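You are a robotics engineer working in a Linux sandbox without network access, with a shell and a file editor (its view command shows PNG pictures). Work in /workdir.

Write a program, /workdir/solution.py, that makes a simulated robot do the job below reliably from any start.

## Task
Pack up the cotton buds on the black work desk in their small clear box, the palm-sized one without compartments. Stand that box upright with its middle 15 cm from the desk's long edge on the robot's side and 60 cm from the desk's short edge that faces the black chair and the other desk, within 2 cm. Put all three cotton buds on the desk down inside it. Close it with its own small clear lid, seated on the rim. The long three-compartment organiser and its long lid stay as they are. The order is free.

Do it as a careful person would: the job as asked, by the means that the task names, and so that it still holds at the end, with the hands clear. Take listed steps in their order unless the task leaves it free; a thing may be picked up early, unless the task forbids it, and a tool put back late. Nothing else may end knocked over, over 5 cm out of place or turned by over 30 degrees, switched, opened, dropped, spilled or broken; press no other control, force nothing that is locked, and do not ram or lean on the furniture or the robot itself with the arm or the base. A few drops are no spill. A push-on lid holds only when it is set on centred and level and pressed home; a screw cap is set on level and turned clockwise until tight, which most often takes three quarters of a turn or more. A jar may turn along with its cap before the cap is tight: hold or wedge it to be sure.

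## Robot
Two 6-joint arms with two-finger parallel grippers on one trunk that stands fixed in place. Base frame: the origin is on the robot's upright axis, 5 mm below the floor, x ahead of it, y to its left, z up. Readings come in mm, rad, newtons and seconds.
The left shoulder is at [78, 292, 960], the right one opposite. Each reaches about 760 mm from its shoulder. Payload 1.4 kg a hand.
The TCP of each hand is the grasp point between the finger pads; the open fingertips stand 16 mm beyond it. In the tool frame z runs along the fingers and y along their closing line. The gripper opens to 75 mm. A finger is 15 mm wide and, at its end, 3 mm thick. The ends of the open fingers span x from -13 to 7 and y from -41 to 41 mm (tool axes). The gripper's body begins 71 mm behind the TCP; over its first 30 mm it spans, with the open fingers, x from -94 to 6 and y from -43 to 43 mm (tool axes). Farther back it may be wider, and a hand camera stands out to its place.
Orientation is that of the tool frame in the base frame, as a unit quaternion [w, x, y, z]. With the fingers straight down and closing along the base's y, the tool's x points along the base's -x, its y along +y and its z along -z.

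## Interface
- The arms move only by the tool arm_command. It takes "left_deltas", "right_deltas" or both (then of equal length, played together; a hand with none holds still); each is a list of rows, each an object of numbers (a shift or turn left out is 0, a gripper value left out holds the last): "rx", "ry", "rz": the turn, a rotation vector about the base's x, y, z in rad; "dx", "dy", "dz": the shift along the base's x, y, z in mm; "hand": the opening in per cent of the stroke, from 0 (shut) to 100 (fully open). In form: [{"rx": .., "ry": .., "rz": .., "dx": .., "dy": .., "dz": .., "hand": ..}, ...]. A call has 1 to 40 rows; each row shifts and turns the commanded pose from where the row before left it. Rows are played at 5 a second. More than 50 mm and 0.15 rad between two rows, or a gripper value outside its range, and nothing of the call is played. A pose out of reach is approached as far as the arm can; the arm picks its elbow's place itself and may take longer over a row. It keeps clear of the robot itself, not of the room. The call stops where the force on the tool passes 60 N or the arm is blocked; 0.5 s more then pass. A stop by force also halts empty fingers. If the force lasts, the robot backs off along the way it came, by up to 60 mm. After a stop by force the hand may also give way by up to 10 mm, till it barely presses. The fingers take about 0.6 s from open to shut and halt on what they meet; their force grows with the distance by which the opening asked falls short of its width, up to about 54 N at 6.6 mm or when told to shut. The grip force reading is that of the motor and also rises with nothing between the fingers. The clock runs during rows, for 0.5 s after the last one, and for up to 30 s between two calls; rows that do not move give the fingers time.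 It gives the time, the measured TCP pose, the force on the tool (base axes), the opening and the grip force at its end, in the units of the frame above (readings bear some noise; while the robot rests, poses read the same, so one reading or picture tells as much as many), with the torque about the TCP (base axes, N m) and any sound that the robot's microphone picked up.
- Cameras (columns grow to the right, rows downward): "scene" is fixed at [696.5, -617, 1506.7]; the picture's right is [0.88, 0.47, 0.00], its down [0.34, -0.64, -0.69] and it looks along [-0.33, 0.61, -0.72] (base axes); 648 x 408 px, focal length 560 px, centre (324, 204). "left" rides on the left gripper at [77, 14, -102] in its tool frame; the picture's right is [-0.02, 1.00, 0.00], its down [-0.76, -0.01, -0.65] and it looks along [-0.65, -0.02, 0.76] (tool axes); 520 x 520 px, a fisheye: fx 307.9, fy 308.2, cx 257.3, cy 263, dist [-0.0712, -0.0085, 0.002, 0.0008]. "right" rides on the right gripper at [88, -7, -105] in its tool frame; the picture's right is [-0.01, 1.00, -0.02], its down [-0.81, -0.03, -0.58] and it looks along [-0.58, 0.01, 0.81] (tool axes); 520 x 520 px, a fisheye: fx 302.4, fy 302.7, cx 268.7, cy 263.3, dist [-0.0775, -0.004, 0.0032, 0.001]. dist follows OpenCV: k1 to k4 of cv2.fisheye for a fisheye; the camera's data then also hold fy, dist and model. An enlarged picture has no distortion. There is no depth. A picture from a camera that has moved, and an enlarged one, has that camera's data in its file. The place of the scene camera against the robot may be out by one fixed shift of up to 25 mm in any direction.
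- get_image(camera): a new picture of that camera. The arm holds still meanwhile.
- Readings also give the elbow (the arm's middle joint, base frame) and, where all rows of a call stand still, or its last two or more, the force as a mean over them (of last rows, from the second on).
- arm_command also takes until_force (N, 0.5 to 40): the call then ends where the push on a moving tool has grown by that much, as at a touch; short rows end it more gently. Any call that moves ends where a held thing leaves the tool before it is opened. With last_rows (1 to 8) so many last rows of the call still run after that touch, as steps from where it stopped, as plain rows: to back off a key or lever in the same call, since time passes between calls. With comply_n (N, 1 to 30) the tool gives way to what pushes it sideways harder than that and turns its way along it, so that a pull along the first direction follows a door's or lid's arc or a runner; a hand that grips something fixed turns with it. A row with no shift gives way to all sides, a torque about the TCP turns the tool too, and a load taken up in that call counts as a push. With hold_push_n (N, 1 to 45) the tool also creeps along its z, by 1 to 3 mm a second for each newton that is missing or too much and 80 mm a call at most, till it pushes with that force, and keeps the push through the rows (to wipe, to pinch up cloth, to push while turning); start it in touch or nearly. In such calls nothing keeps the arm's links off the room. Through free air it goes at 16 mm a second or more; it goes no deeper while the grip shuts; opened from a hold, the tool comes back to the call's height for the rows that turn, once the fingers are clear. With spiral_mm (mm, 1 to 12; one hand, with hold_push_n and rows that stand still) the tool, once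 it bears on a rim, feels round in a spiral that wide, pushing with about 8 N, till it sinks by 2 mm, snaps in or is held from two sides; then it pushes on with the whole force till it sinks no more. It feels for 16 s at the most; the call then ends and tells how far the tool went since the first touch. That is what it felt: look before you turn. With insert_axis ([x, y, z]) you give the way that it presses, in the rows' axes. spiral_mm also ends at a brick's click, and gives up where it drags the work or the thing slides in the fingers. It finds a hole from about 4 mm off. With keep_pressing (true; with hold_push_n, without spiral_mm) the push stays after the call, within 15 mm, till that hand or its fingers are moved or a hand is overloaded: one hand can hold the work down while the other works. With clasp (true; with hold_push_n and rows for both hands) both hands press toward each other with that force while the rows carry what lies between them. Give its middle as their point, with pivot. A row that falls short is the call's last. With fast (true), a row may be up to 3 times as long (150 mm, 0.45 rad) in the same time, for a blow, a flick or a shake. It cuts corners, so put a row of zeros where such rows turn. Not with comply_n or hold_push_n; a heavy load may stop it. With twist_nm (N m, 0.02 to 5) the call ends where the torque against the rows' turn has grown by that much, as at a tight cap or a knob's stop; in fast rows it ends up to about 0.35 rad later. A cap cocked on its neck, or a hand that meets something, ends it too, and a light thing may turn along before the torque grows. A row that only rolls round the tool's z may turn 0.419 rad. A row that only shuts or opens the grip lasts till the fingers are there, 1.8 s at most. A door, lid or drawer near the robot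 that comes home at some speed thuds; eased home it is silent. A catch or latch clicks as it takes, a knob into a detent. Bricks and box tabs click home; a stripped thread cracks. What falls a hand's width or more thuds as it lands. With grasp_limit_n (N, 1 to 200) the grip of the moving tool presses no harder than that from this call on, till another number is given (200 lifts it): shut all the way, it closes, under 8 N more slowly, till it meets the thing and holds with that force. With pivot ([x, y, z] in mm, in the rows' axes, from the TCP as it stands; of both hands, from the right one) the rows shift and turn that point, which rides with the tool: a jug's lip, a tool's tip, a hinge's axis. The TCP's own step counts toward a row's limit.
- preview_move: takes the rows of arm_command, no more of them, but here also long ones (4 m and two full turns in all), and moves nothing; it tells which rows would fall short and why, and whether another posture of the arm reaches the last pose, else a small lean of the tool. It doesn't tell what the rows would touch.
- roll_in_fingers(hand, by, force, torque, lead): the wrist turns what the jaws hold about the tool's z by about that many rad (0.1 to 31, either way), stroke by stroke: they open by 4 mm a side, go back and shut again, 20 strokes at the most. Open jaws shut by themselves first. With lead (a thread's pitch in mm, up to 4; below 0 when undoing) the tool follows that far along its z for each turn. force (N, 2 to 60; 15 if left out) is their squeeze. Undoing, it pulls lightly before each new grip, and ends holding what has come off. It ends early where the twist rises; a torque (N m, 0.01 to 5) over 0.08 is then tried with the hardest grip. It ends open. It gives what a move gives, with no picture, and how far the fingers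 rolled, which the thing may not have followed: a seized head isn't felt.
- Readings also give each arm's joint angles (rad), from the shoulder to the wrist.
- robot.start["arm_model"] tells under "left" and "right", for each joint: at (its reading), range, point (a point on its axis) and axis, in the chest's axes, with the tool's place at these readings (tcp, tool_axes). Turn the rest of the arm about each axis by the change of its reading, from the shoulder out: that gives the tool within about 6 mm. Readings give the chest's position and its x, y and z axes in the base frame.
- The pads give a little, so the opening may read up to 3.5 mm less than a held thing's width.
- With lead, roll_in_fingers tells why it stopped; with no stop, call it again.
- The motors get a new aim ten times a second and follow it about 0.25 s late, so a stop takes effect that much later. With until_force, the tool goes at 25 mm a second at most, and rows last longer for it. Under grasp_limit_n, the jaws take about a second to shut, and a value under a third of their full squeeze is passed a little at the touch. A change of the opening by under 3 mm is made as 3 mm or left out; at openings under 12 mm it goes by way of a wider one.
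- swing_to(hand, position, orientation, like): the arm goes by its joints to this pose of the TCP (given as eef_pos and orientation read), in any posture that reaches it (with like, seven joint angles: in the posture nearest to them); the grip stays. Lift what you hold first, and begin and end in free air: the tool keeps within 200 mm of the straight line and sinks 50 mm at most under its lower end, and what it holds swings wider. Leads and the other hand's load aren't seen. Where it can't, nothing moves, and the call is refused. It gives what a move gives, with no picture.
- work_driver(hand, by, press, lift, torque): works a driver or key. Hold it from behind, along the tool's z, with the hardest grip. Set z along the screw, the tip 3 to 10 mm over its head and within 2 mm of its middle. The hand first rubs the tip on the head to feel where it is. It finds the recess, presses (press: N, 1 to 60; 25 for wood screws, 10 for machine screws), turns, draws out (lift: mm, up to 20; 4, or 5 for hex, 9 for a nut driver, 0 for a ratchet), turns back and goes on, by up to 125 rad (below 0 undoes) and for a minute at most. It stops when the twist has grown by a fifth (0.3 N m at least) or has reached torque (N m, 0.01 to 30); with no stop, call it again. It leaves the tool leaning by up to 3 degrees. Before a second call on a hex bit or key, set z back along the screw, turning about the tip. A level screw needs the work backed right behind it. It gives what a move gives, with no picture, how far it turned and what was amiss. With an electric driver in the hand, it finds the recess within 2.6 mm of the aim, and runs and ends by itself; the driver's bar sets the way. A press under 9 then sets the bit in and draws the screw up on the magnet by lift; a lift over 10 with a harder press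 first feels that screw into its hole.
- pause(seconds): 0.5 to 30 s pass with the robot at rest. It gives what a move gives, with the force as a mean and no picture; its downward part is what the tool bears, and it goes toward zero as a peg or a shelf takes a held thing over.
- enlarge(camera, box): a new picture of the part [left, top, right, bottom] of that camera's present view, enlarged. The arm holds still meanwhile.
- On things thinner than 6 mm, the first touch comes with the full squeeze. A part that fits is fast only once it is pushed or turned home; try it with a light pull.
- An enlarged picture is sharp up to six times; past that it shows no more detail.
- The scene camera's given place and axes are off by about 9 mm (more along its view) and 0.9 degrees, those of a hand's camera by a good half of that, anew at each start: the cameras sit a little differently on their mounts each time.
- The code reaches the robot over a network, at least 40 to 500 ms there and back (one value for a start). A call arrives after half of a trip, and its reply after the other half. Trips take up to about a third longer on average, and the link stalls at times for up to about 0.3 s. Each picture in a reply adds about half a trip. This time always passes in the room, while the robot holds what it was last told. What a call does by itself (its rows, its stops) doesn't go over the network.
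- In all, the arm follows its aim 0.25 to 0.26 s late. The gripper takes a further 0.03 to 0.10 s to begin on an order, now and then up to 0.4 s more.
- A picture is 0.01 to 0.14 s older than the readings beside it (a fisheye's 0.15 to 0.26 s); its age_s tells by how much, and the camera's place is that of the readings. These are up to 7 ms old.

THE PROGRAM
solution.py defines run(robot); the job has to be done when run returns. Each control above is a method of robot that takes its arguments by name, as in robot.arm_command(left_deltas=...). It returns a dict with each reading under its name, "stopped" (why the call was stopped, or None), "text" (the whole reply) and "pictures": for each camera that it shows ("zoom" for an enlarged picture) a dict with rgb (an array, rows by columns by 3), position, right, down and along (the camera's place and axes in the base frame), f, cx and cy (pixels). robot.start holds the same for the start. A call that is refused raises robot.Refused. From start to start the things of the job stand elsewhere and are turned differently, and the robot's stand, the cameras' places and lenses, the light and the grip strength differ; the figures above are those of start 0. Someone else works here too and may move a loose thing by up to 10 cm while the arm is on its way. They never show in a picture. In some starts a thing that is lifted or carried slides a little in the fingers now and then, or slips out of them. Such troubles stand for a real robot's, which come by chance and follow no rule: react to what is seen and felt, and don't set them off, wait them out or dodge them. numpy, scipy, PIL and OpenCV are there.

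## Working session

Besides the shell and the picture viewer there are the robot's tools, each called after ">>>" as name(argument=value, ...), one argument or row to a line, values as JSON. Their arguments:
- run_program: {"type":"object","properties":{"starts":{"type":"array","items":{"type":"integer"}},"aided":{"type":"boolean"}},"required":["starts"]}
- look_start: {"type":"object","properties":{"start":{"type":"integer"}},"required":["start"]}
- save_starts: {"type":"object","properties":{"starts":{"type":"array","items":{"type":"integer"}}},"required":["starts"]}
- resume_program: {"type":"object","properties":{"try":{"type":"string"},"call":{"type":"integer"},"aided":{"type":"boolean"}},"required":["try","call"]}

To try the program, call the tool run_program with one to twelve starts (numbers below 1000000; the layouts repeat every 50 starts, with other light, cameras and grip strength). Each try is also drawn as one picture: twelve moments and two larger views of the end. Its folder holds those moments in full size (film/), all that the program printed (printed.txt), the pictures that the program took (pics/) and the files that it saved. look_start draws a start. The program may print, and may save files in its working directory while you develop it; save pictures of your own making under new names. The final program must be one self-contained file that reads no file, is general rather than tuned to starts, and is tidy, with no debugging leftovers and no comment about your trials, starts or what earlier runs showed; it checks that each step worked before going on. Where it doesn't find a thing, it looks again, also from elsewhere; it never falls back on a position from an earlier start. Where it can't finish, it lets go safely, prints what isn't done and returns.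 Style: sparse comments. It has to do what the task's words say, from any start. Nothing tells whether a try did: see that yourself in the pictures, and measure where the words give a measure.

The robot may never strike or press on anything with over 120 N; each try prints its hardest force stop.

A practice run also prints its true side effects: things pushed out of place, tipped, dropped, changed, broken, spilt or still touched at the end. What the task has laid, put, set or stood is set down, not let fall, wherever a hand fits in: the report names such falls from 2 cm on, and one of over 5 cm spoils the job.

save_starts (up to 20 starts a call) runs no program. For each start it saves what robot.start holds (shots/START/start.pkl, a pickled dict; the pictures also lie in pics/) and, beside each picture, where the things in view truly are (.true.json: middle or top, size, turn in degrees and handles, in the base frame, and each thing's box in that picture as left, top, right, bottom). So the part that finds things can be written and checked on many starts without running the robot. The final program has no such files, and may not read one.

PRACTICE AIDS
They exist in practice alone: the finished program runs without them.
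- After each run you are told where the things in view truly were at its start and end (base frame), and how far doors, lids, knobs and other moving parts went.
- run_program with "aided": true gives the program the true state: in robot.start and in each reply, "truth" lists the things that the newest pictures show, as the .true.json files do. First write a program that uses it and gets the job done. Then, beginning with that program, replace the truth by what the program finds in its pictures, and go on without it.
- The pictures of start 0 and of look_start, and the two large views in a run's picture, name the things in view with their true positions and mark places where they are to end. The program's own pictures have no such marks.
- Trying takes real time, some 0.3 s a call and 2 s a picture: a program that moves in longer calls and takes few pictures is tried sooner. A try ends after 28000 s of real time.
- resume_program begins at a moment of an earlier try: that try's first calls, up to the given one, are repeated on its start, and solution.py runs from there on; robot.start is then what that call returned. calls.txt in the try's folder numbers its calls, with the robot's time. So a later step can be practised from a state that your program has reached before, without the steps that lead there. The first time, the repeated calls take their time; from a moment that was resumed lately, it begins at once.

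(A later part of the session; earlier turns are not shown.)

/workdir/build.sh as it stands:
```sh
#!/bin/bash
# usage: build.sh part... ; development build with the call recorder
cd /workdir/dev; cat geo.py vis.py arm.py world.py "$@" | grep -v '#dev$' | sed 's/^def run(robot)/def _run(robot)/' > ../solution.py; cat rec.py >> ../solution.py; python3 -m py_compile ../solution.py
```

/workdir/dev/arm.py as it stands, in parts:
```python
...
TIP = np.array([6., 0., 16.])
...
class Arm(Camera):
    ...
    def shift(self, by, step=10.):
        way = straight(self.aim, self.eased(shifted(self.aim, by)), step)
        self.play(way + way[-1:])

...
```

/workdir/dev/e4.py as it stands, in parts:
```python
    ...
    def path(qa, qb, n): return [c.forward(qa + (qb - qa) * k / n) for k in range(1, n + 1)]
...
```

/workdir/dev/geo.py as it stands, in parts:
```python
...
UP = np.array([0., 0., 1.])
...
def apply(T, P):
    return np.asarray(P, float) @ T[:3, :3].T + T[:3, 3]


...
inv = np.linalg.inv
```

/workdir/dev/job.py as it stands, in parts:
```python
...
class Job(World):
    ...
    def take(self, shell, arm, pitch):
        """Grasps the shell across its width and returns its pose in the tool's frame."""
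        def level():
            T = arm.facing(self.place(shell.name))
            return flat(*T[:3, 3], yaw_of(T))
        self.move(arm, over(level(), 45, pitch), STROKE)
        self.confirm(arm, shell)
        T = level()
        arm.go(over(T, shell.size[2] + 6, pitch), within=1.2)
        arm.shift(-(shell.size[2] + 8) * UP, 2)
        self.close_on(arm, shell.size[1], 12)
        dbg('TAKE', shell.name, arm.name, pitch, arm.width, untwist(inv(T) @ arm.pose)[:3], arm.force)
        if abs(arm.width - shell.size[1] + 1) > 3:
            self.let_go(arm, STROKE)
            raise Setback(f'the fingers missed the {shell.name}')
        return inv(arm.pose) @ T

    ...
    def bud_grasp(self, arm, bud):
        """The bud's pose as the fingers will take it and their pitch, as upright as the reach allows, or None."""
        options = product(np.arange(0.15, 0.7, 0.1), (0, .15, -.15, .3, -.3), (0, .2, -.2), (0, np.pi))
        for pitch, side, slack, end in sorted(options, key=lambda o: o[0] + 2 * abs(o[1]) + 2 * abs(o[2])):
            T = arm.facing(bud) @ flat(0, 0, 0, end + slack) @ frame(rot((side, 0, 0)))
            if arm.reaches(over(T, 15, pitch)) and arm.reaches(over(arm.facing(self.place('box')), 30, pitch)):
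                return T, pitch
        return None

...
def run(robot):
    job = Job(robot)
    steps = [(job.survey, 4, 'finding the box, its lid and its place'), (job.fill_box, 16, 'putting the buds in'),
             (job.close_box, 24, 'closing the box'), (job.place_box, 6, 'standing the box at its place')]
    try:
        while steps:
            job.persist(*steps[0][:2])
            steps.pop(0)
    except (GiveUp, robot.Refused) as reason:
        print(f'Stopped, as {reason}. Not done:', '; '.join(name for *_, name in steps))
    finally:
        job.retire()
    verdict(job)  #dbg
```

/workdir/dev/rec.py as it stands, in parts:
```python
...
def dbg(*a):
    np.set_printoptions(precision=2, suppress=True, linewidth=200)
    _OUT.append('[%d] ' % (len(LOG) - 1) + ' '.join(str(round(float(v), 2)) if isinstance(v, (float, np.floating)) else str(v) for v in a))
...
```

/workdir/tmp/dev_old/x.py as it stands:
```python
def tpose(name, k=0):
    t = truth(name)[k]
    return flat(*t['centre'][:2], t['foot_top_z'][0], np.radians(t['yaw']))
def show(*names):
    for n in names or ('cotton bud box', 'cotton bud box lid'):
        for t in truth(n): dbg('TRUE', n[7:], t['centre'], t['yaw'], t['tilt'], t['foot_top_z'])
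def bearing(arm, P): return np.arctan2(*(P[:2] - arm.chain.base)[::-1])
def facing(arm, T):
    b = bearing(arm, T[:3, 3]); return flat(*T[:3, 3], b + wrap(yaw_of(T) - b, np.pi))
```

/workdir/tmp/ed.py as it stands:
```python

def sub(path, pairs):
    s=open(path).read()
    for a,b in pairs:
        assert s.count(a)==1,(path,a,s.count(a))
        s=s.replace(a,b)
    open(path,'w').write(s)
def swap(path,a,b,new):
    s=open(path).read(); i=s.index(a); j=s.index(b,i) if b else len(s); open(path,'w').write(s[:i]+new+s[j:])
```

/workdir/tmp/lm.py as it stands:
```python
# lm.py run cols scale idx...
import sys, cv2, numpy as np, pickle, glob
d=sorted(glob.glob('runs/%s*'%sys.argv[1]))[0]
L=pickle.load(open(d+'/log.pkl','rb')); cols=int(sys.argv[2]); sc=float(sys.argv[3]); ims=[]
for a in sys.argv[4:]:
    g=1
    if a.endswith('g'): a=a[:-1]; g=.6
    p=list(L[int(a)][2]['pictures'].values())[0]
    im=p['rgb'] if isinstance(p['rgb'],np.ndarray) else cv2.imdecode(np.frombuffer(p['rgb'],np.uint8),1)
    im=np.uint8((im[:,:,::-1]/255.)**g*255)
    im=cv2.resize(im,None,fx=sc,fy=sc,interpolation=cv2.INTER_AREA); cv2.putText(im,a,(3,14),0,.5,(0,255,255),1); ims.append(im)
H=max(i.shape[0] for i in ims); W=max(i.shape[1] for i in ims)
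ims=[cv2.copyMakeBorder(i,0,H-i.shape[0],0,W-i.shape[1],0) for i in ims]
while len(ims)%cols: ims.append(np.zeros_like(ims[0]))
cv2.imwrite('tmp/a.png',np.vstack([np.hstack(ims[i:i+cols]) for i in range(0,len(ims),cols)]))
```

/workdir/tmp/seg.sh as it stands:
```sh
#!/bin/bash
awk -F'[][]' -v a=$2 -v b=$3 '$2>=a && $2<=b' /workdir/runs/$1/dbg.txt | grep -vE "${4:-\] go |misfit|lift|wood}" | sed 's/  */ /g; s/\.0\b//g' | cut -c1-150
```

>>> run_program(
  starts=[75,102,103,108,114,123,125,128],
  aided=true,
)

```text
start 75: the program ran to its end; ended at 18 s after 10 calls; force stops 0; side effects: none; picture: runs/051_start75/film.png
truly, at the start (base frame, mm): cotton bud box middle [502.0, -128.0, 756.0], turned 1.0 degrees; work desk top [727.0, 146.0, 746.0], turned -87.0 degrees; cotton bud middle [378.0, 334.0, 748.0], turned -91.0 degrees; cotton bud middle [430.0, 154.0, 748.0], turned 67.0 degrees; cotton bud middle [645.0, 189.0, 748.0], turned 137.0 degrees; cotton bud box lid middle [704.0, 41.0, 750.0], turned 129.0 degrees; practice tile middle [631.0, 431.0, 751.0], turned -52.0 degrees
truly, at the end (base frame, mm): cotton bud box middle [502.0, -128.0, 756.0], turned 1.0 degrees; work desk top [727.0, 146.0, 746.0], turned -87.0 degrees; cotton bud middle [378.0, 334.0, 748.0], turned -91.0 degrees; cotton bud middle [430.0, 154.0, 748.0], turned 67.0 degrees; cotton bud middle [645.0, 189.0, 748.0], turned 137.0 degrees; cotton bud box lid middle [704.0, 41.0, 750.0], turned 129.0 degrees; practice tile middle [631.0, 431.0, 751.0], turned -52.0 degrees; sixty second key middle [662.0, 598.0, 836.0], slid to -0.0 (shut 0.0, open 2.0)
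truly, parts that move: sixty second key slides from 0 (shut) to 2 (open) mm: -0 at the start, -0 to -0 on the way, -0 at the end
LID 0.97/0.87 ('YES', ([ 1., -1.])) | box 0.95/0.81 no | - 0.53/0.47 no | - 0.52/0.34 no | - 0.46/0.34 no

start 102: the program ran to its end; ended at 20 s after 10 calls; force stops 0; side effects: none; picture: runs/051_start102/film.png
truly, at the start (base frame, mm): cotton bud box middle [471.0, -126.0, 762.0], turned -2.0 degrees; work desk top [710.0, -6.0, 752.0], turned -92.0 degrees; cotton bud middle [387.0, 225.0, 754.0], turned -58.0 degrees; cotton bud middle [397.0, 28.0, 754.0], turned 155.0 degrees; cotton bud middle [637.0, 214.0, 754.0], turned -149.0 degrees; cotton bud box lid middle [674.0, -108.0, 757.0], turned -126.0 degrees; practice tile middle [656.0, 317.0, 757.0], turned 23.0 degrees
truly, at the end (base frame, mm): cotton bud box middle [471.0, -126.0, 762.0], turned -2.0 degrees; work desk top [710.0, -6.0, 752.0], turned -92.0 degrees; cotton bud middle [387.0, 225.0, 754.0], turned -58.0 degrees; cotton bud middle [397.0, 28.0, 754.0], turned 155.0 degrees; cotton bud middle [637.0, 214.0, 754.0], turned -149.0 degrees; cotton bud box lid middle [674.0, -108.0, 757.0], turned -126.0 degrees; sixty second key middle [688.0, 450.0, 842.0], slid to -0.0 (shut 0.0, open 2.0); thirty second key middle [692.0, 534.0, 842.0], slid to -0.0 (shut 0.0, open 2.0)
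truly, parts that move: sixty second key slides from 0 (shut) to 2 (open) mm: -0 at the start, -0 to -0 on the way, -0 at the end; thirty second key slides from 0 (shut) to 2 (open) mm: -0 at the start, -0 to -0 on the way, -0 at the end
LID 0.97/0.81 ('YES', ([ 0., -0.])) | box 0.94/0.80 no | - 0.51/0.34 no | - 0.48/0.35 no | - 0.46/0.65 no

start 103: the program ran to its end; ended at 21 s after 10 calls; force stops 0; side effects: none; picture: runs/051_start103/film.png
truly, at the start (base frame, mm): cotton bud box middle [480.0, -187.0, 764.0], turned 9.0 degrees; work desk top [681.0, 107.0, 754.0], turned -84.0 degrees; cotton bud middle [376.0, 126.0, 756.0], turned 128.0 degrees; cotton bud middle [468.0, -70.0, 756.0], turned 62.0 degrees; cotton bud middle [546.0, 321.0, 756.0], turned -77.0 degrees; cotton bud box lid middle [659.0, -92.0, 758.0], turned 73.0 degrees; practice tile middle [574.0, 434.0, 759.0], turned 4.0 degrees
truly, at the end (base frame, mm): cotton bud box middle [480.0, -187.0, 764.0], turned 9.0 degrees; work desk top [681.0, 107.0, 754.0], turned -84.0 degrees; cotton bud middle [376.0, 126.0, 756.0], turned 128.0 degrees; cotton bud middle [468.0, -70.0, 756.0], turned 62.0 degrees; cotton bud middle [546.0, 321.0, 756.0], turned -77.0 degrees; cotton bud box lid middle [659.0, -92.0, 758.0], turned 73.0 degrees; sixty second key middle [596.0, 555.0, 844.0], slid to -0.0 (shut 0.0, open 2.0); practice tile middle [574.0, 434.0, 759.0], turned 4.0 degrees; thirty second key middle [588.0, 639.0, 844.0], slid to -0.0 (shut 0.0, open 2.0); nail lamp middle [626.0, 600.0, 798.0], turned -84.0 degrees
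truly, parts that move: sixty second key slides from 0 (shut) to 2 (open) mm: -0 at the start, -0 to -0 on the way, -0 at the end; thirty second key slides from 0 (shut) to 2 (open) mm: -0 at the start, -0 to -0 on the way, -0 at the end
box 0.93/0.73 no | LID 0.68/0.80 ('YES', ([-1.,  1.])) | - 0.46/0.47 no | - 0.46/0.40 no | - 0.46/0.39 no

start 108: the program ran to its end; ended at 22 s after 10 calls; force stops 0; side effects: none; picture: runs/051_start108/film.png
truly, at the start (base frame, mm): cotton bud box middle [441.0, -249.0, 758.0], turned 0.0 degrees; work desk top [706.0, 50.0, 748.0], turned -89.0 degrees; cotton bud middle [407.0, 234.0, 750.0], turned -3.0 degrees; cotton bud middle [435.0, -169.0, 750.0], turned -131.0 degrees; cotton bud middle [684.0, 153.0, 750.0], turned -81.0 degrees; cotton bud box lid middle [670.0, -28.0, 753.0], turned -104.0 degrees
truly, at the end (base frame, mm): cotton bud box middle [441.0, -249.0, 758.0], turned 0.0 degrees; work desk top [706.0, 50.0, 748.0], turned -89.0 degrees; cotton bud middle [407.0, 234.0, 750.0], turned -3.0 degrees; cotton bud middle [435.0, -169.0, 750.0], turned -131.0 degrees; cotton bud middle [684.0, 153.0, 750.0], turned -81.0 degrees; cotton bud box lid middle [670.0, -28.0, 753.0], turned -104.0 degrees; sixty second key middle [662.0, 504.0, 838.0], slid to -0.0 (shut 0.0, open 2.0); thirty second key middle [661.0, 588.0, 838.0], slid to -0.0 (shut 0.0, open 2.0)
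truly, parts that move: sixty second key slides from 0 (shut) to 2 (open) mm: -0 at the start, -0 to -0 on the way, -0 at the end; thirty second key slides from 0 (shut) to 2 (open) mm: -0 at the start, -0 to -0 on the way, -0 at the end
LID 0.91/0.80 ('YES', ([ 2., -2.])) | box 0.76/0.79 no | - 0.46/0.40 no | - 0.41/0.40 no | - 0.41/0.48 no

start 114: the program ran to its end; ended at 19 s after 10 calls; force stops 0; side effects: none; picture: runs/051_start114/film.png
truly, at the start (base frame, mm): cotton bud box middle [402.0, -243.0, 768.0], turned 0.0 degrees; work desk top [736.0, 22.0, 758.0], turned -95.0 degrees; cotton bud middle [602.0, 232.0, 760.0], turned 131.0 degrees; cotton bud middle [432.0, -44.0, 760.0], turned 15.0 degrees; cotton bud middle [567.0, 172.0, 760.0], turned -10.0 degrees; cotton bud box lid middle [676.0, -177.0, 762.0], turned -117.0 degrees
truly, at the end (base frame, mm): cotton bud box middle [402.0, -243.0, 768.0], turned 0.0 degrees; work desk top [736.0, 22.0, 758.0], turned -95.0 degrees; cotton bud middle [602.0, 232.0, 760.0], turned 131.0 degrees; cotton bud middle [432.0, -44.0, 760.0], turned 15.0 degrees; cotton bud middle [567.0, 172.0, 760.0], turned -10.0 degrees; cotton bud box lid middle [676.0, -177.0, 762.0], turned -117.0 degrees
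box 0.92/0.62 no | LID 0.68/0.78 ('YES', ([-1., -3.])) | - 0.60/0.46 no | - 0.46/0.31 no | - 0.45/0.45 no

start 123: the program ran to its end; ended at 18 s after 10 calls; force stops 0; side effects: none; picture: runs/051_start123/film.png
truly, at the start (base frame, mm): cotton bud box middle [506.0, -165.0, 757.0], turned 9.0 degrees; work desk top [710.0, 134.0, 747.0], turned -85.0 degrees; cotton bud middle [494.0, 344.0, 749.0], turned -92.0 degrees; cotton bud middle [487.0, -61.0, 749.0], turned -89.0 degrees; cotton bud middle [591.0, 332.0, 749.0], turned 36.0 degrees; cotton bud box lid middle [640.0, -64.0, 752.0], turned 15.0 degrees; practice tile middle [574.0, 462.0, 752.0], turned -52.0 degrees
truly, at the end (base frame, mm): cotton bud box middle [506.0, -165.0, 757.0], turned 9.0 degrees; work desk top [710.0, 134.0, 747.0], turned -85.0 degrees; cotton bud middle [494.0, 344.0, 749.0], turned -92.0 degrees; cotton bud middle [487.0, -61.0, 749.0], turned -89.0 degrees; cotton bud middle [591.0, 332.0, 749.0], turned 36.0 degrees; cotton bud box lid middle [640.0, -64.0, 752.0], turned 15.0 degrees; practice tile middle [574.0, 462.0, 752.0], turned -52.0 degrees; sixty second key middle [632.0, 584.0, 837.0], slid to -0.0 (shut 0.0, open 2.0); thirty second key middle [625.0, 668.0, 837.0], slid to -0.0 (shut 0.0, open 2.0)
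truly, parts that move: sixty second key slides from 0 (shut) to 2 (open) mm: -0 at the start, -0 to -0 on the way, -0 at the end; thirty second key slides from 0 (shut) to 2 (open) mm: -0 at the start, -0 to -0 on the way, -0 at the end
LID 0.96/0.76 ('YES', ([ 2., -2.])) | box 0.64/0.64 no | - 0.45/0.55 no | - 0.44/0.57 no | - 0.41/0.65 no

start 125: the program ran to its end; ended at 17 s after 10 calls; force stops 0; side effects: none; picture: runs/051_start125/film.png
truly, at the start (base frame, mm): cotton bud box middle [502.0, -128.0, 756.0], turned 1.0 degrees; work desk top [727.0, 146.0, 746.0], turned -87.0 degrees; cotton bud middle [378.0, 333.0, 748.0], turned -91.0 degrees; cotton bud middle [430.0, 154.0, 748.0], turned 67.0 degrees; cotton bud middle [645.0, 189.0, 748.0], turned 137.0 degrees; cotton bud box lid middle [704.0, 41.0, 750.0], turned 129.0 degrees; practice tile middle [631.0, 431.0, 751.0], turned -52.0 degrees
truly, at the end (base frame, mm): cotton bud box middle [502.0, -128.0, 756.0], turned 1.0 degrees; work desk top [727.0, 146.0, 746.0], turned -87.0 degrees; cotton bud middle [378.0, 333.0, 748.0], turned -91.0 degrees; cotton bud middle [430.0, 154.0, 748.0], turned 67.0 degrees; cotton bud middle [645.0, 189.0, 748.0], turned 137.0 degrees; cotton bud box lid middle [704.0, 41.0, 750.0], turned 129.0 degrees; practice tile middle [631.0, 431.0, 751.0], turned -52.0 degrees; sixty second key middle [662.0, 598.0, 836.0], slid to -0.0 (shut 0.0, open 2.0)
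truly, parts that move: sixty second key slides from 0 (shut) to 2 (open) mm: -0 at the start, -0 to -0 on the way, -0 at the end
LID 0.95/0.78 ('YES', ([ 6., -3.])) | box 0.70/0.76 no | - 0.48/0.48 no | - 0.47/0.43 no | - 0.43/0.42 no

start 128: the program ran to its end; ended at 18 s after 10 calls; force stops 0; side effects: none; picture: runs/051_start128/film.png
truly, at the start (base frame, mm): cotton bud box middle [524.0, -59.0, 769.0], turned 2.0 degrees; work desk top [719.0, 25.0, 759.0], turned -92.0 degrees; cotton bud middle [463.0, 207.0, 761.0], turned 115.0 degrees; cotton bud middle [420.0, 58.0, 761.0], turned -23.0 degrees; cotton bud middle [644.0, 276.0, 761.0], turned -120.0 degrees; cotton bud box lid middle [689.0, -66.0, 764.0], turned -83.0 degrees
truly, at the end (base frame, mm): cotton bud box middle [524.0, -59.0, 769.0], turned 2.0 degrees; work desk top [719.0, 25.0, 759.0], turned -92.0 degrees; cotton bud middle [463.0, 207.0, 761.0], turned 115.0 degrees; cotton bud middle [420.0, 58.0, 761.0], turned -23.0 degrees; cotton bud middle [644.0, 276.0, 761.0], turned -120.0 degrees; cotton bud box lid middle [689.0, -66.0, 764.0], turned -83.0 degrees; practice tile middle [650.0, 360.0, 764.0], turned 20.0 degrees; sixty second key middle [698.0, 480.0, 849.0], slid to -0.0 (shut 0.0, open 2.0)
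truly, parts that move: sixty second key slides from 0 (shut) to 2 (open) mm: -0 at the start, -0 to -0 on the way, -0 at the end
LID 0.96/0.75 ('YES', ([2., 0.])) | box 0.93/0.50 no | - 0.49/0.48 no | - 0.47/0.48 no | - 0.47/0.28 no
```

```bash
cd /workdir && bash tmp/seg.sh 050_start77 205 232 "\] go |misfit|wood|fit |rival|rim" | head -40; echo; bash tmp/seg.sh 050_start78 205 236 "wood|fit |rival|rim" | head -60
```

```text
[206] see right lid 0.66 [ -0.12 -11.24] [ 0.26 -0.05 -0.13]
[208] see right box 0.67 [0.27 0.35] [ 0.18 0.46 -0.11]
[210] see right lid 0.61 [-0.84 -1.96] [ 0.66 -0.39 0.43]
[214] TAKE lid right 0.2 66.8 [-1.5 -0.28 17.9 ] [-5.7 -3.1 1.4]
[215] lift 26 [ 3.9 -0.65 35.8 ] [-0.08 0.63 -0.27]
[216] STOP stopped in row 9 (right hand): the held thing left the tool; the commanded pose is now the measured one
[216] SETBACK stopped in row 9 (right hand): the held thing left the tool; the commanded pose is now the measured one
[217] lift 0 [ 5.79 -1.61 16.2 ] [ 0.1 -0.13 -0.11]
[221] lift 35 [ 4.48 -0.65 48.1 ] [-0.1 0.22 -0.25]
[223] see right lid NOT
[225] see right lid NOT
[227] see right lid NOT
[229] cand right lid 0.97 [ 492.5 -201.63] 174
[231] see right lid 0.63 [-2.39 -0.37] [ 1.51 -0.02 1.02]

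[206] miss [-27.49 -2.52 -0. ] [7.9 2.8 2.7]
[207] miss [-1.29 -3.72 -0. ] [5.8 1.5 3.6]
[208] miss [ 0.61 -2.92 -0. ] [5.2 2.3 2.4]
[210] lift 25 [-4.36 1.23 21.4 ] [0.92 3.28 0.38]
[210] TRUE bud box [419, -180, 769] -3 0 [759, 779]
[210] TRUE bud box lid [607, -57, 764] -83 0 [759, 768]
[211] go [1.32 0.57 3.67] 1.82
[212] see right lid 0.84 [ 5.36 -0.75] [-0.19 0.38 0.05]
[213] go [-1.35 0.17 0.98] 1.41
[214] see right box 0.86 [ 0.13 -0.44] [-0.11 -0.04 -0.06]
[215] go [ 3.76 0.64 10.11] 4.9
[216] see right lid 0.8 [0.05 0.38] [ 0.56 -0.13 -0.29]
[217] go [-1.24 -1.19 -3.72] 2.06
[218] go [ 0.06 0.61 -1.72] 0.85
[220] TAKE lid right 0.3 0 [-0.89 -2.55 26.3 ] [3.5 2.7 3. ]
[222] lift 35 [ 0.08 -2.55 50.8 ] [-0.1 0.94 0.05]
[222] SETBACK the fingers missed the lid
[223] go [-0.82 0.25 3.7 ] 1.41
[224] see right lid 0.83 [4.91 0.74] [0.36 0.39 0.06]
[225] go [-3.64 -0.77 -8.58] 4.55
[226] see right box 0.85 [-2.66 -0.66] [-0.5 -0.05 -0.16]
[227] go [ 5.22 0.65 11.46] 6.31
[228] see right lid 0.82 [3.55 1.36] [ 0.56 -0.23 -0.12]
[229] go [ -2.63 -1.49 -10.59] 4.41
[230] go [1.77 0.01 2.81] 1.97
[231] go [1.07 1.11 5.51] 2.26
[232] go [-3.03 -1.19 -6.29] 3.78
[233] go [-2.23 0.31 -4.49] 2.63
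[234] go [ 1.87 -0.89 5.61] 2.67
[236] TAKE lid right 0.3 66.6 [-2.14 1.29 16.86] [-1. -0.8 4.6]
```

```bash
cd /workdir && for d in runs/050_*; do echo $d; grep -E "PICK|   down|   width|   end|EASE|TAKE|   in " $d/dbg.txt | sed 's/  */ /g; s/\.0\b//g; s/^\[[0-9]*\] //' | tr '\n' ' ' | sed 's/PICK/\nPICK/g; s/TAKE/\nTAKE/g' | sed -E 's/([0-9]\.[0-9])[0-9]/\1/g' | cut -c1-170; echo; done
```

```text
runs/050_start18

PICK left 0.1 [0. 0. 0.] down [0.0 1. 1.8] [-0.2 -0.5 6.2] width 1.2 end 1.9 end -0.3 in [ 1.8 -2.2 -17.8] [ 1.5 -2. 3.7] 
PICK left 0.1 [ 0. 0. -0.] down [-0.7 -0.3 -0.8 ] [-0.9 0.6 6. ] width 1.2 end -1.8 end -0.3 in [ 0.6 -1.4 -17.9] [-0.4 -0.9 1.6] 
PICK left 0.1 [0. 0. 0.] down [-2.1 0.3 -2.8] [-2.6 -1.3 4.1] width 1.2 end -4.5 end -0.3 in [ 1.1 -0.2 -18.0] [ 4.3 -2.6 3.5] 
TAKE box right 0.3 59.6 [-1.2 0.6 18.4] [1.2 2.3 2.2] 
TAKE lid right 0.1 66.8 [ 1. 1.0 17.7] [3.2 1.2 5.2] 

runs/050_start24

PICK right 0.1 [ 0. 0. -0.] down [ 0.3 0.4 -2.5] [-1. -1.2 5.9] width 1.4 end -1.3 end -0.0 in [ 0.9 1.1 -18.2] [-0.7 1.1 4.5] 
TAKE box right 0.1 59.6 [ 1.3 -0.0 18.3] [0.4 0.2 4.5] 
PICK left 0.2 [ 0. 0. -0.] down [-0.2 -0.0 -0.2] [-3.3 1.6 5.7] width 1.4 end -0.8 end -0.3 in [ 1.1 -0.4 -18.0] [ 0.6 -2.3 3. ] 
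PICK left 0.6 [17.1 -0. -0. ] down [-1.3 1.2 -2.1] [-12. 4.1 9.1] width 1.1 end -7.3 
PICK left 0.5 [ 8.5 -0. -0. ] down [-1.9 -0.2 -0.8] [-6. 2.7 6.6] width 1.4 end -5.5 end 0.4 in [ 2.2 -2.8 -18.1] [-3.4 3.1 3.8] 
TAKE lid right 0.1 66.6 [ 1.4 0.7 17.4] [0. 0.7 3.5] 

runs/050_start26

PICK right 0.1 [ 0. 0. -0.] down [-0.1 -1.2 -1.6] [-4.8 -4.5 5.6] width 1.2 end -2.5 end 0.2 in [ -1.3 0.5 -17.4] [-0.4 -0.2 4.6] 
TAKE box right 0.1 59.7 [ 2. -0.0 18.0] [1.4 0. 3.4] 
PICK left 0.1 [ 0. 0. -0.] down [-0.2 1.4 -1.0] [-1.6 0.8 5.5] width 1.3 end -1.8 end -0.3 in [ -0.4 1.4 -18.6] [ 0.6 -1.9 3.3] 
PICK left 0.2 [17.1 -0. 0. ] down [-0.6 2.2 -4.3] [-2.2 -0.2 8.9] width 1.2 end -3.8 end -0.3 in [ -1.1 0.3 -17.4] [-1.3 1.1 4.2] 
TAKE box left 0.1 59.7 [-0.3 0.2 17.9] [-1. 0.8 3.1] 
TAKE lid left 0.1 66.6 [ 0.9 0.5 18.0] [ 3.6 -3.2 3.5] 

runs/050_start52

PICK right 0.1 [0. 0. 0.] down [ 0.0 1.6 -1.6] [-1.3 -0.6 4.3] width 1.5 end 2.2 end -0.0 in [ 0.1 0.7 -18.4 ] [-0.2 0.2 3.7] 
TAKE box right 0.1 59.7 [ 1.3 -0.9 18.2] [-5.8 -1.9 3.7] 
PICK left 0.1 [0. 0. 0.] down [-1.2 1.0 -0.3] [-1. -0.1 5.5] width 1.2 end -1.0 end -0.0 in [ -0.5 0.0 -17.7] [-2.9 1.7 3.1] 
PICK left 0.5 [ 0. 0. -0.] down [-0.2 -0.7 0.7 ] [-6.2 0.6 4.7] width 1.5 end 0 end -3.0 in [ 2.4 -0.7 -17.9] [-0.4 -0.7 4.4] 
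TAKE box right 0.1 59.7 [ 0.7 -0.2 17.8] [1. 1.5 4.3] 
TAKE lid right 0.3 66.6 [-1.5 -0.4 17.6] [-4.4 0. 2.1] 

runs/050_start58

PICK right 0.1 [0. 0. 0.] down [ 0.0 0.0 -0.7] [-1.3 0.8 4.4] width 1.4 end -1.0 end 0.2 in [ 1.2 -0.5 -18.2] [-1.2 0. 4.9] 
TAKE box right 0.1 59.8 [ 0.0 0.2 17.6] [-0.7 0.2 4.3] 
PICK left 0.1 [0. 0. 0.] down [1.5 0.3 1.9] [-1.7 -0.3 4.3] width 1.4 end 1.9 end -0.0 in [ 1.2 0.3 -20.5] [-3.3 1.2 3.7] 
PICK left 0.5 [17.1 1.7 11.3] down [-1.1 1. -0.9] [-2.2 1.1 7.3] width 0 end None 
PICK left 0.1 [17.1 0. -0. ] down [ 0.0 -0.2 -2.0] [ 2.3 -1.1 6.4] width 0.8 end -2.3 end -0.0 in [ 0.0 -0.0 -18.8] [-0.8 -0.4 3.5] 
TAKE box right 0.1 59.7 [ 0.5 -1.0 17.4] [1.4 1.1 1.9] 
TAKE lid right 0.1 66.6 [ 0.9 -0.1 17.0] [5.3 3.1 4.2] 

runs/050_start59

PICK right 0.1 [ 0. 0. -0.] down [-0.1 0.8 -2.7] [-0.7 1. 6. ] width 1.5 end -2.0 end -0.0 in [ 1.8 0.9 -18.5] [0.2 1.1 3.9] 
TAKE box right 0.1 59.7 [ 0.5 0.1 18.2] [-1.6 0. 4.8] 
PICK left 0.1 [ 0. 0. -0.] down [-0.4 0.3 0.9] [-1.9 0.7 6.9] width 1.1 end 0.2 end 0.2 in [ -0.0 -0.2 -17.8] [-1.9 0.8 4.1] 
PICK left 0.1 [0. 0. 0.] down [0.4 0.6 0.0] [-1.3 0.1 7.2] width 1.1 end 0.7 end 0.4 in [ 0.5 -0.3 -18.7 ] [-1.9 1.9 4.5] 
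TAKE lid right 0.1 66.5 [ 0.2 -0.4 17.8] [3.5 1.4 4.1] 

runs/050_start65

PICK right 0.1 [ 0. 0. -0.] down [-0.8 0.1 -1.7] [-1.1 -0.9 5.5] width 1.4 end -2.5 end -0.0 in [ 0.9 0.9 -19.1] [ 0.2 -0.1 3. ] 
TAKE box right 0.1 59.9 [ 1.1 -1.0 17.4] [1.5 1.4 4.8] 
PICK left 0.1 [0. 0. 0.] down [0.5 0.2 0.4] [0.3 0.4 6.3] width 0 end None 
PICK left 0.1 [ 0. 0. -0.] down [-0.8 -1.0 0.9] [-1.5 -0.9 7.2] width 1.1 end -0.8 end 0.7 in [ 0.2 -0.7 -17.8 ] [ 0. -0.3 3.2] 
PICK left 0.1 [17.1 0. 0. ] down [ 0.2 1.1 -1.7] [-2.5 0. 7.2] width 0.8 end -1.3 end 0.2 in [ 0.3 -0.4 -16.7] [-0.4 -0.1 4.3] 
TAKE lid left 0.1 66.6 [ 0.8 0.5 17.8] [-2.9 0.7 3. ] 

runs/050_start75

runs/050_start77

PICK right 0.1 [ 0. 0. -0.] down [ 0.2 -0.2 -0.9] [-0.6 1.8 5.1] width 1.3 end -0.8 end -0.3 in [ 1.8 0.5 -18.5 ] [0.7 0.4 3.7] 
TAKE box right 0.3 59.8 [-2.4 -0.2 18.3] [-4.3 -0.4 2.9] 
PICK left 0.1 [ 0. 0. -0.] down [0.2 0.9 0.7] [-1.7 -0.3 5.2] width 1.3 end -0.0 end -0.3 in [ -0.0 -0.2 -19.4 ] [ 0.6 -1. 3.6] 
PICK left 0.6 [-8.5 0. -0. ] down [-1.1 -0.5 0.1] [-4.6 0.5 6.7] width 1.1 end 0 
PICK left 0.4 [ 0. 0. -0.] down [ 0.1 -0.9 0.6] [-2.6 0.5 4.8] width 1.3 end -4.0 end 0.4 in [ 2.2 -1.8 -19.3] [-1.8 -0.5 3. ] 
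TAKE box right 0.3 59.7 [-1.4 0.1 18.7] [-6. -4.8 1.8] 
TAKE lid right 0.2 66.8 [-1.5 -0.2 17.9 ] [-5.7 -3.1 1.4] 
TAKE lid right 0.1 66.8 [ 1.1 -0.2 16.7] [-1.8 0.5 4. ] 

runs/050_start78

TAKE box right 0.2 59.8 [-0.3 -0.0 17.7] [5.6 2.6 2.5] 
PICK left 0.1 [ 0. 0. -0.] down [-0.2 0.8 0.9] [ 0.7 -0.1 4.8] width 1.4 end 0.2 end -0.0 in [ 0.0 -0.5 -18.4] [ 2.3 -2.9 3.8] 
PICK left 0.1 [0. 0. 0.] down [-0.2 0.0 -0.6] [ 0.4 -0.3 6.9] width 1.4 end -2.5 end 0.2 in [ -0.1 -0.2 -20.4] [ 0.2 -0.3 3.7] 
PICK left 0.3 [-8.5 0. -0. ] down [-0.3 -2.6 0.1] [ 0.3 -0.3 5. ] width 1.4 end -3.0 end 0.2 in [ 0.9 -0.5 -18.9] [ 0.5 -0.3 3.8] 
TAKE box right 0.1 59.8 [ 1.3 1.2 17.6] [-2.9 -1.2 2.3] 
TAKE lid right 0.3 0 [-0.8 -2.5 26.3 ] [3.5 2.7 3. ] 
TAKE lid right 0.3 66.6 [-2.1 1.2 16.8] [-1. -0.8 4.6] 
```

```bash
cd /workdir && bash tmp/seg.sh 050_start65 88 116 "wood|fit |rival|rim" | head -50;  python3 tmp/lm.py 050_start65 3 0.6 95g 100g 104g
```

```text
[88] see left box 0.86 [-1.25 0.94] [-0.47 0.31 -0.02]
[89] go [-1.29 1.86 -3.99] 2.58
[90] see left box 0.89 [ 0.3 -1. ] [-0.15 -0. 0.01]
[91] go [-0.87 -2.53 3.47] 2.88
[92] bud left 1 (np.float64(74), np.float32(1.8027364), np.float32(0.17330703), np.float32(6.8452253)) [-1.26 3.27]
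[92] PICK left 0.15 [0. 0. 0.]
[93] go [ 0.6 0.21 -0.57] 0.72
[94] bud left 1 (np.float64(74), np.float32(1.8854833), np.float32(0.17601386), np.float32(6.8124433)) [-1.65 2.7 ]
[95] go [-1.72 0.32 -1.13] 1.79
[96] go [ 0.08 -0.78 1.07] 0.85
[97] down [0.57 0.25 0.47] [0.3 0.4 6.3]
[99] lift 22 [-8.94 0.42 25. ] [ 0.11 3.2 -0.1 ]
[99] width 0
[99] TRUE bud [426, 228, 745] -56 0 [743, 747]
[99] TRUE bud [367, 10, 749] 4 0 [747, 751]
[99] TRUE bud [634, 253, 745] 102 0 [743, 747]
[100] stick 0
[100] end None
[100] SETBACK the bud is not in the fingers
[101] lift 7.13 [ 6.1 -0.47 21.5 ] [0. 0. 0.]
[102] go [1.21 0.29 0.22] 1.25
[105] lift 35 [-5.62 -2.04 37.6 ] [-0.98 2.69 -0.17]
[106] go [ 1.16 2.31 -3.88] 2.85
[107] see left box 0.89 [-0.07 0.22] [-0.03 0.16 0.06]
[108] PACKED [np.True_] [array([ 0.4 , 11.25, -0. ])]
[108] TRUE bud [412, 234, 745] -130 0 [743, 747]
[108] TRUE bud [367, 10, 749] 4 0 [747, 751]
[108] TRUE bud [634, 253, 745] 102 0 [743, 747]
[108] TRUE bud box [368, -1, 753] 4 0 [743, 763]
[109] go [ 0.39 -2.96 9.91] 4.25
[110] budcand 0.81 [406.5 232.59]
[111] bud left 1 (np.float64(74.5), np.float32(1.8806868), np.float32(0.17768276), np.float32(6.6333346)) [-1.56 3.11]
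[112] go [-1.22 1.27 -6.61] 2.7
[113] bud left 1 (np.float64(74.5), np.float32(1.8173351), np.float32(0.16545781), np.float32(6.360214)) [-1.46 2.23]
[113] PICK left 0.15 [ 0. 0. -0.]
[114] go [-0.25 -0.55 0.02] 0.66
[115] bud left 1 (np.float64(73.75), np.float32(1.8658271), np.float32(0.16343322), np.float32(6.4391384)) [-2.37 1.27]
[116] go [-0.33 0.04 0.51] 0.37Traceback (most recent call last):
  File "/workdir/tmp/lm.py", line 8, in <module>
    p=list(L[int(a)][2]['pictures'].values())[0]
      ~~~~~~~~~~~~~~~~~~~~~~~~~~~~~~~~~~~~~~~^^^
IndexError: list index out of range
```

View /workdir/tmp/a.png

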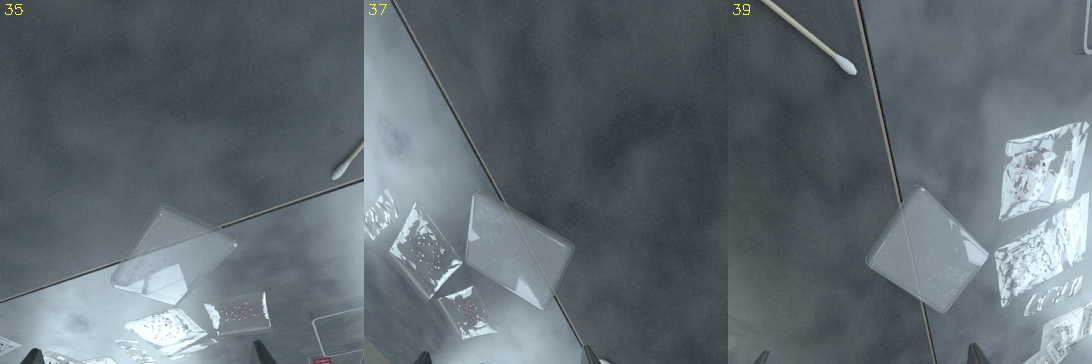

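```bash
cd /workdir && python3 - <<'E'
import sys; sys.path.insert(0,'tmp')
from ed import *
sub('dev/job.py',[
("""        arm.shift(-(shell.size[2] + 8) * UP, 2)
""","""        arm.shift(-(shell.size[2] + 8) * UP, 2)
        for _ in range(2):
            if (left := apply(inv(T) @ arm.pose, TIP)[2]) > 4:
                dbg('   lower', left)
                arm.shift(-left * UP, 2)
"""),
("product(np.arange(0.15, 0.7, 0.1), (0, .15","product(np.arange(0.15, 0.6, 0.1), (0, .15"),
("    except (GiveUp, robot.Refused) as reason:\n","    except Exception as reason:\n        import traceback; dbg(traceback.format_exc())  #dbg\n"),
])
E
./build.sh x.py job.py
```

```text
(no output)
```

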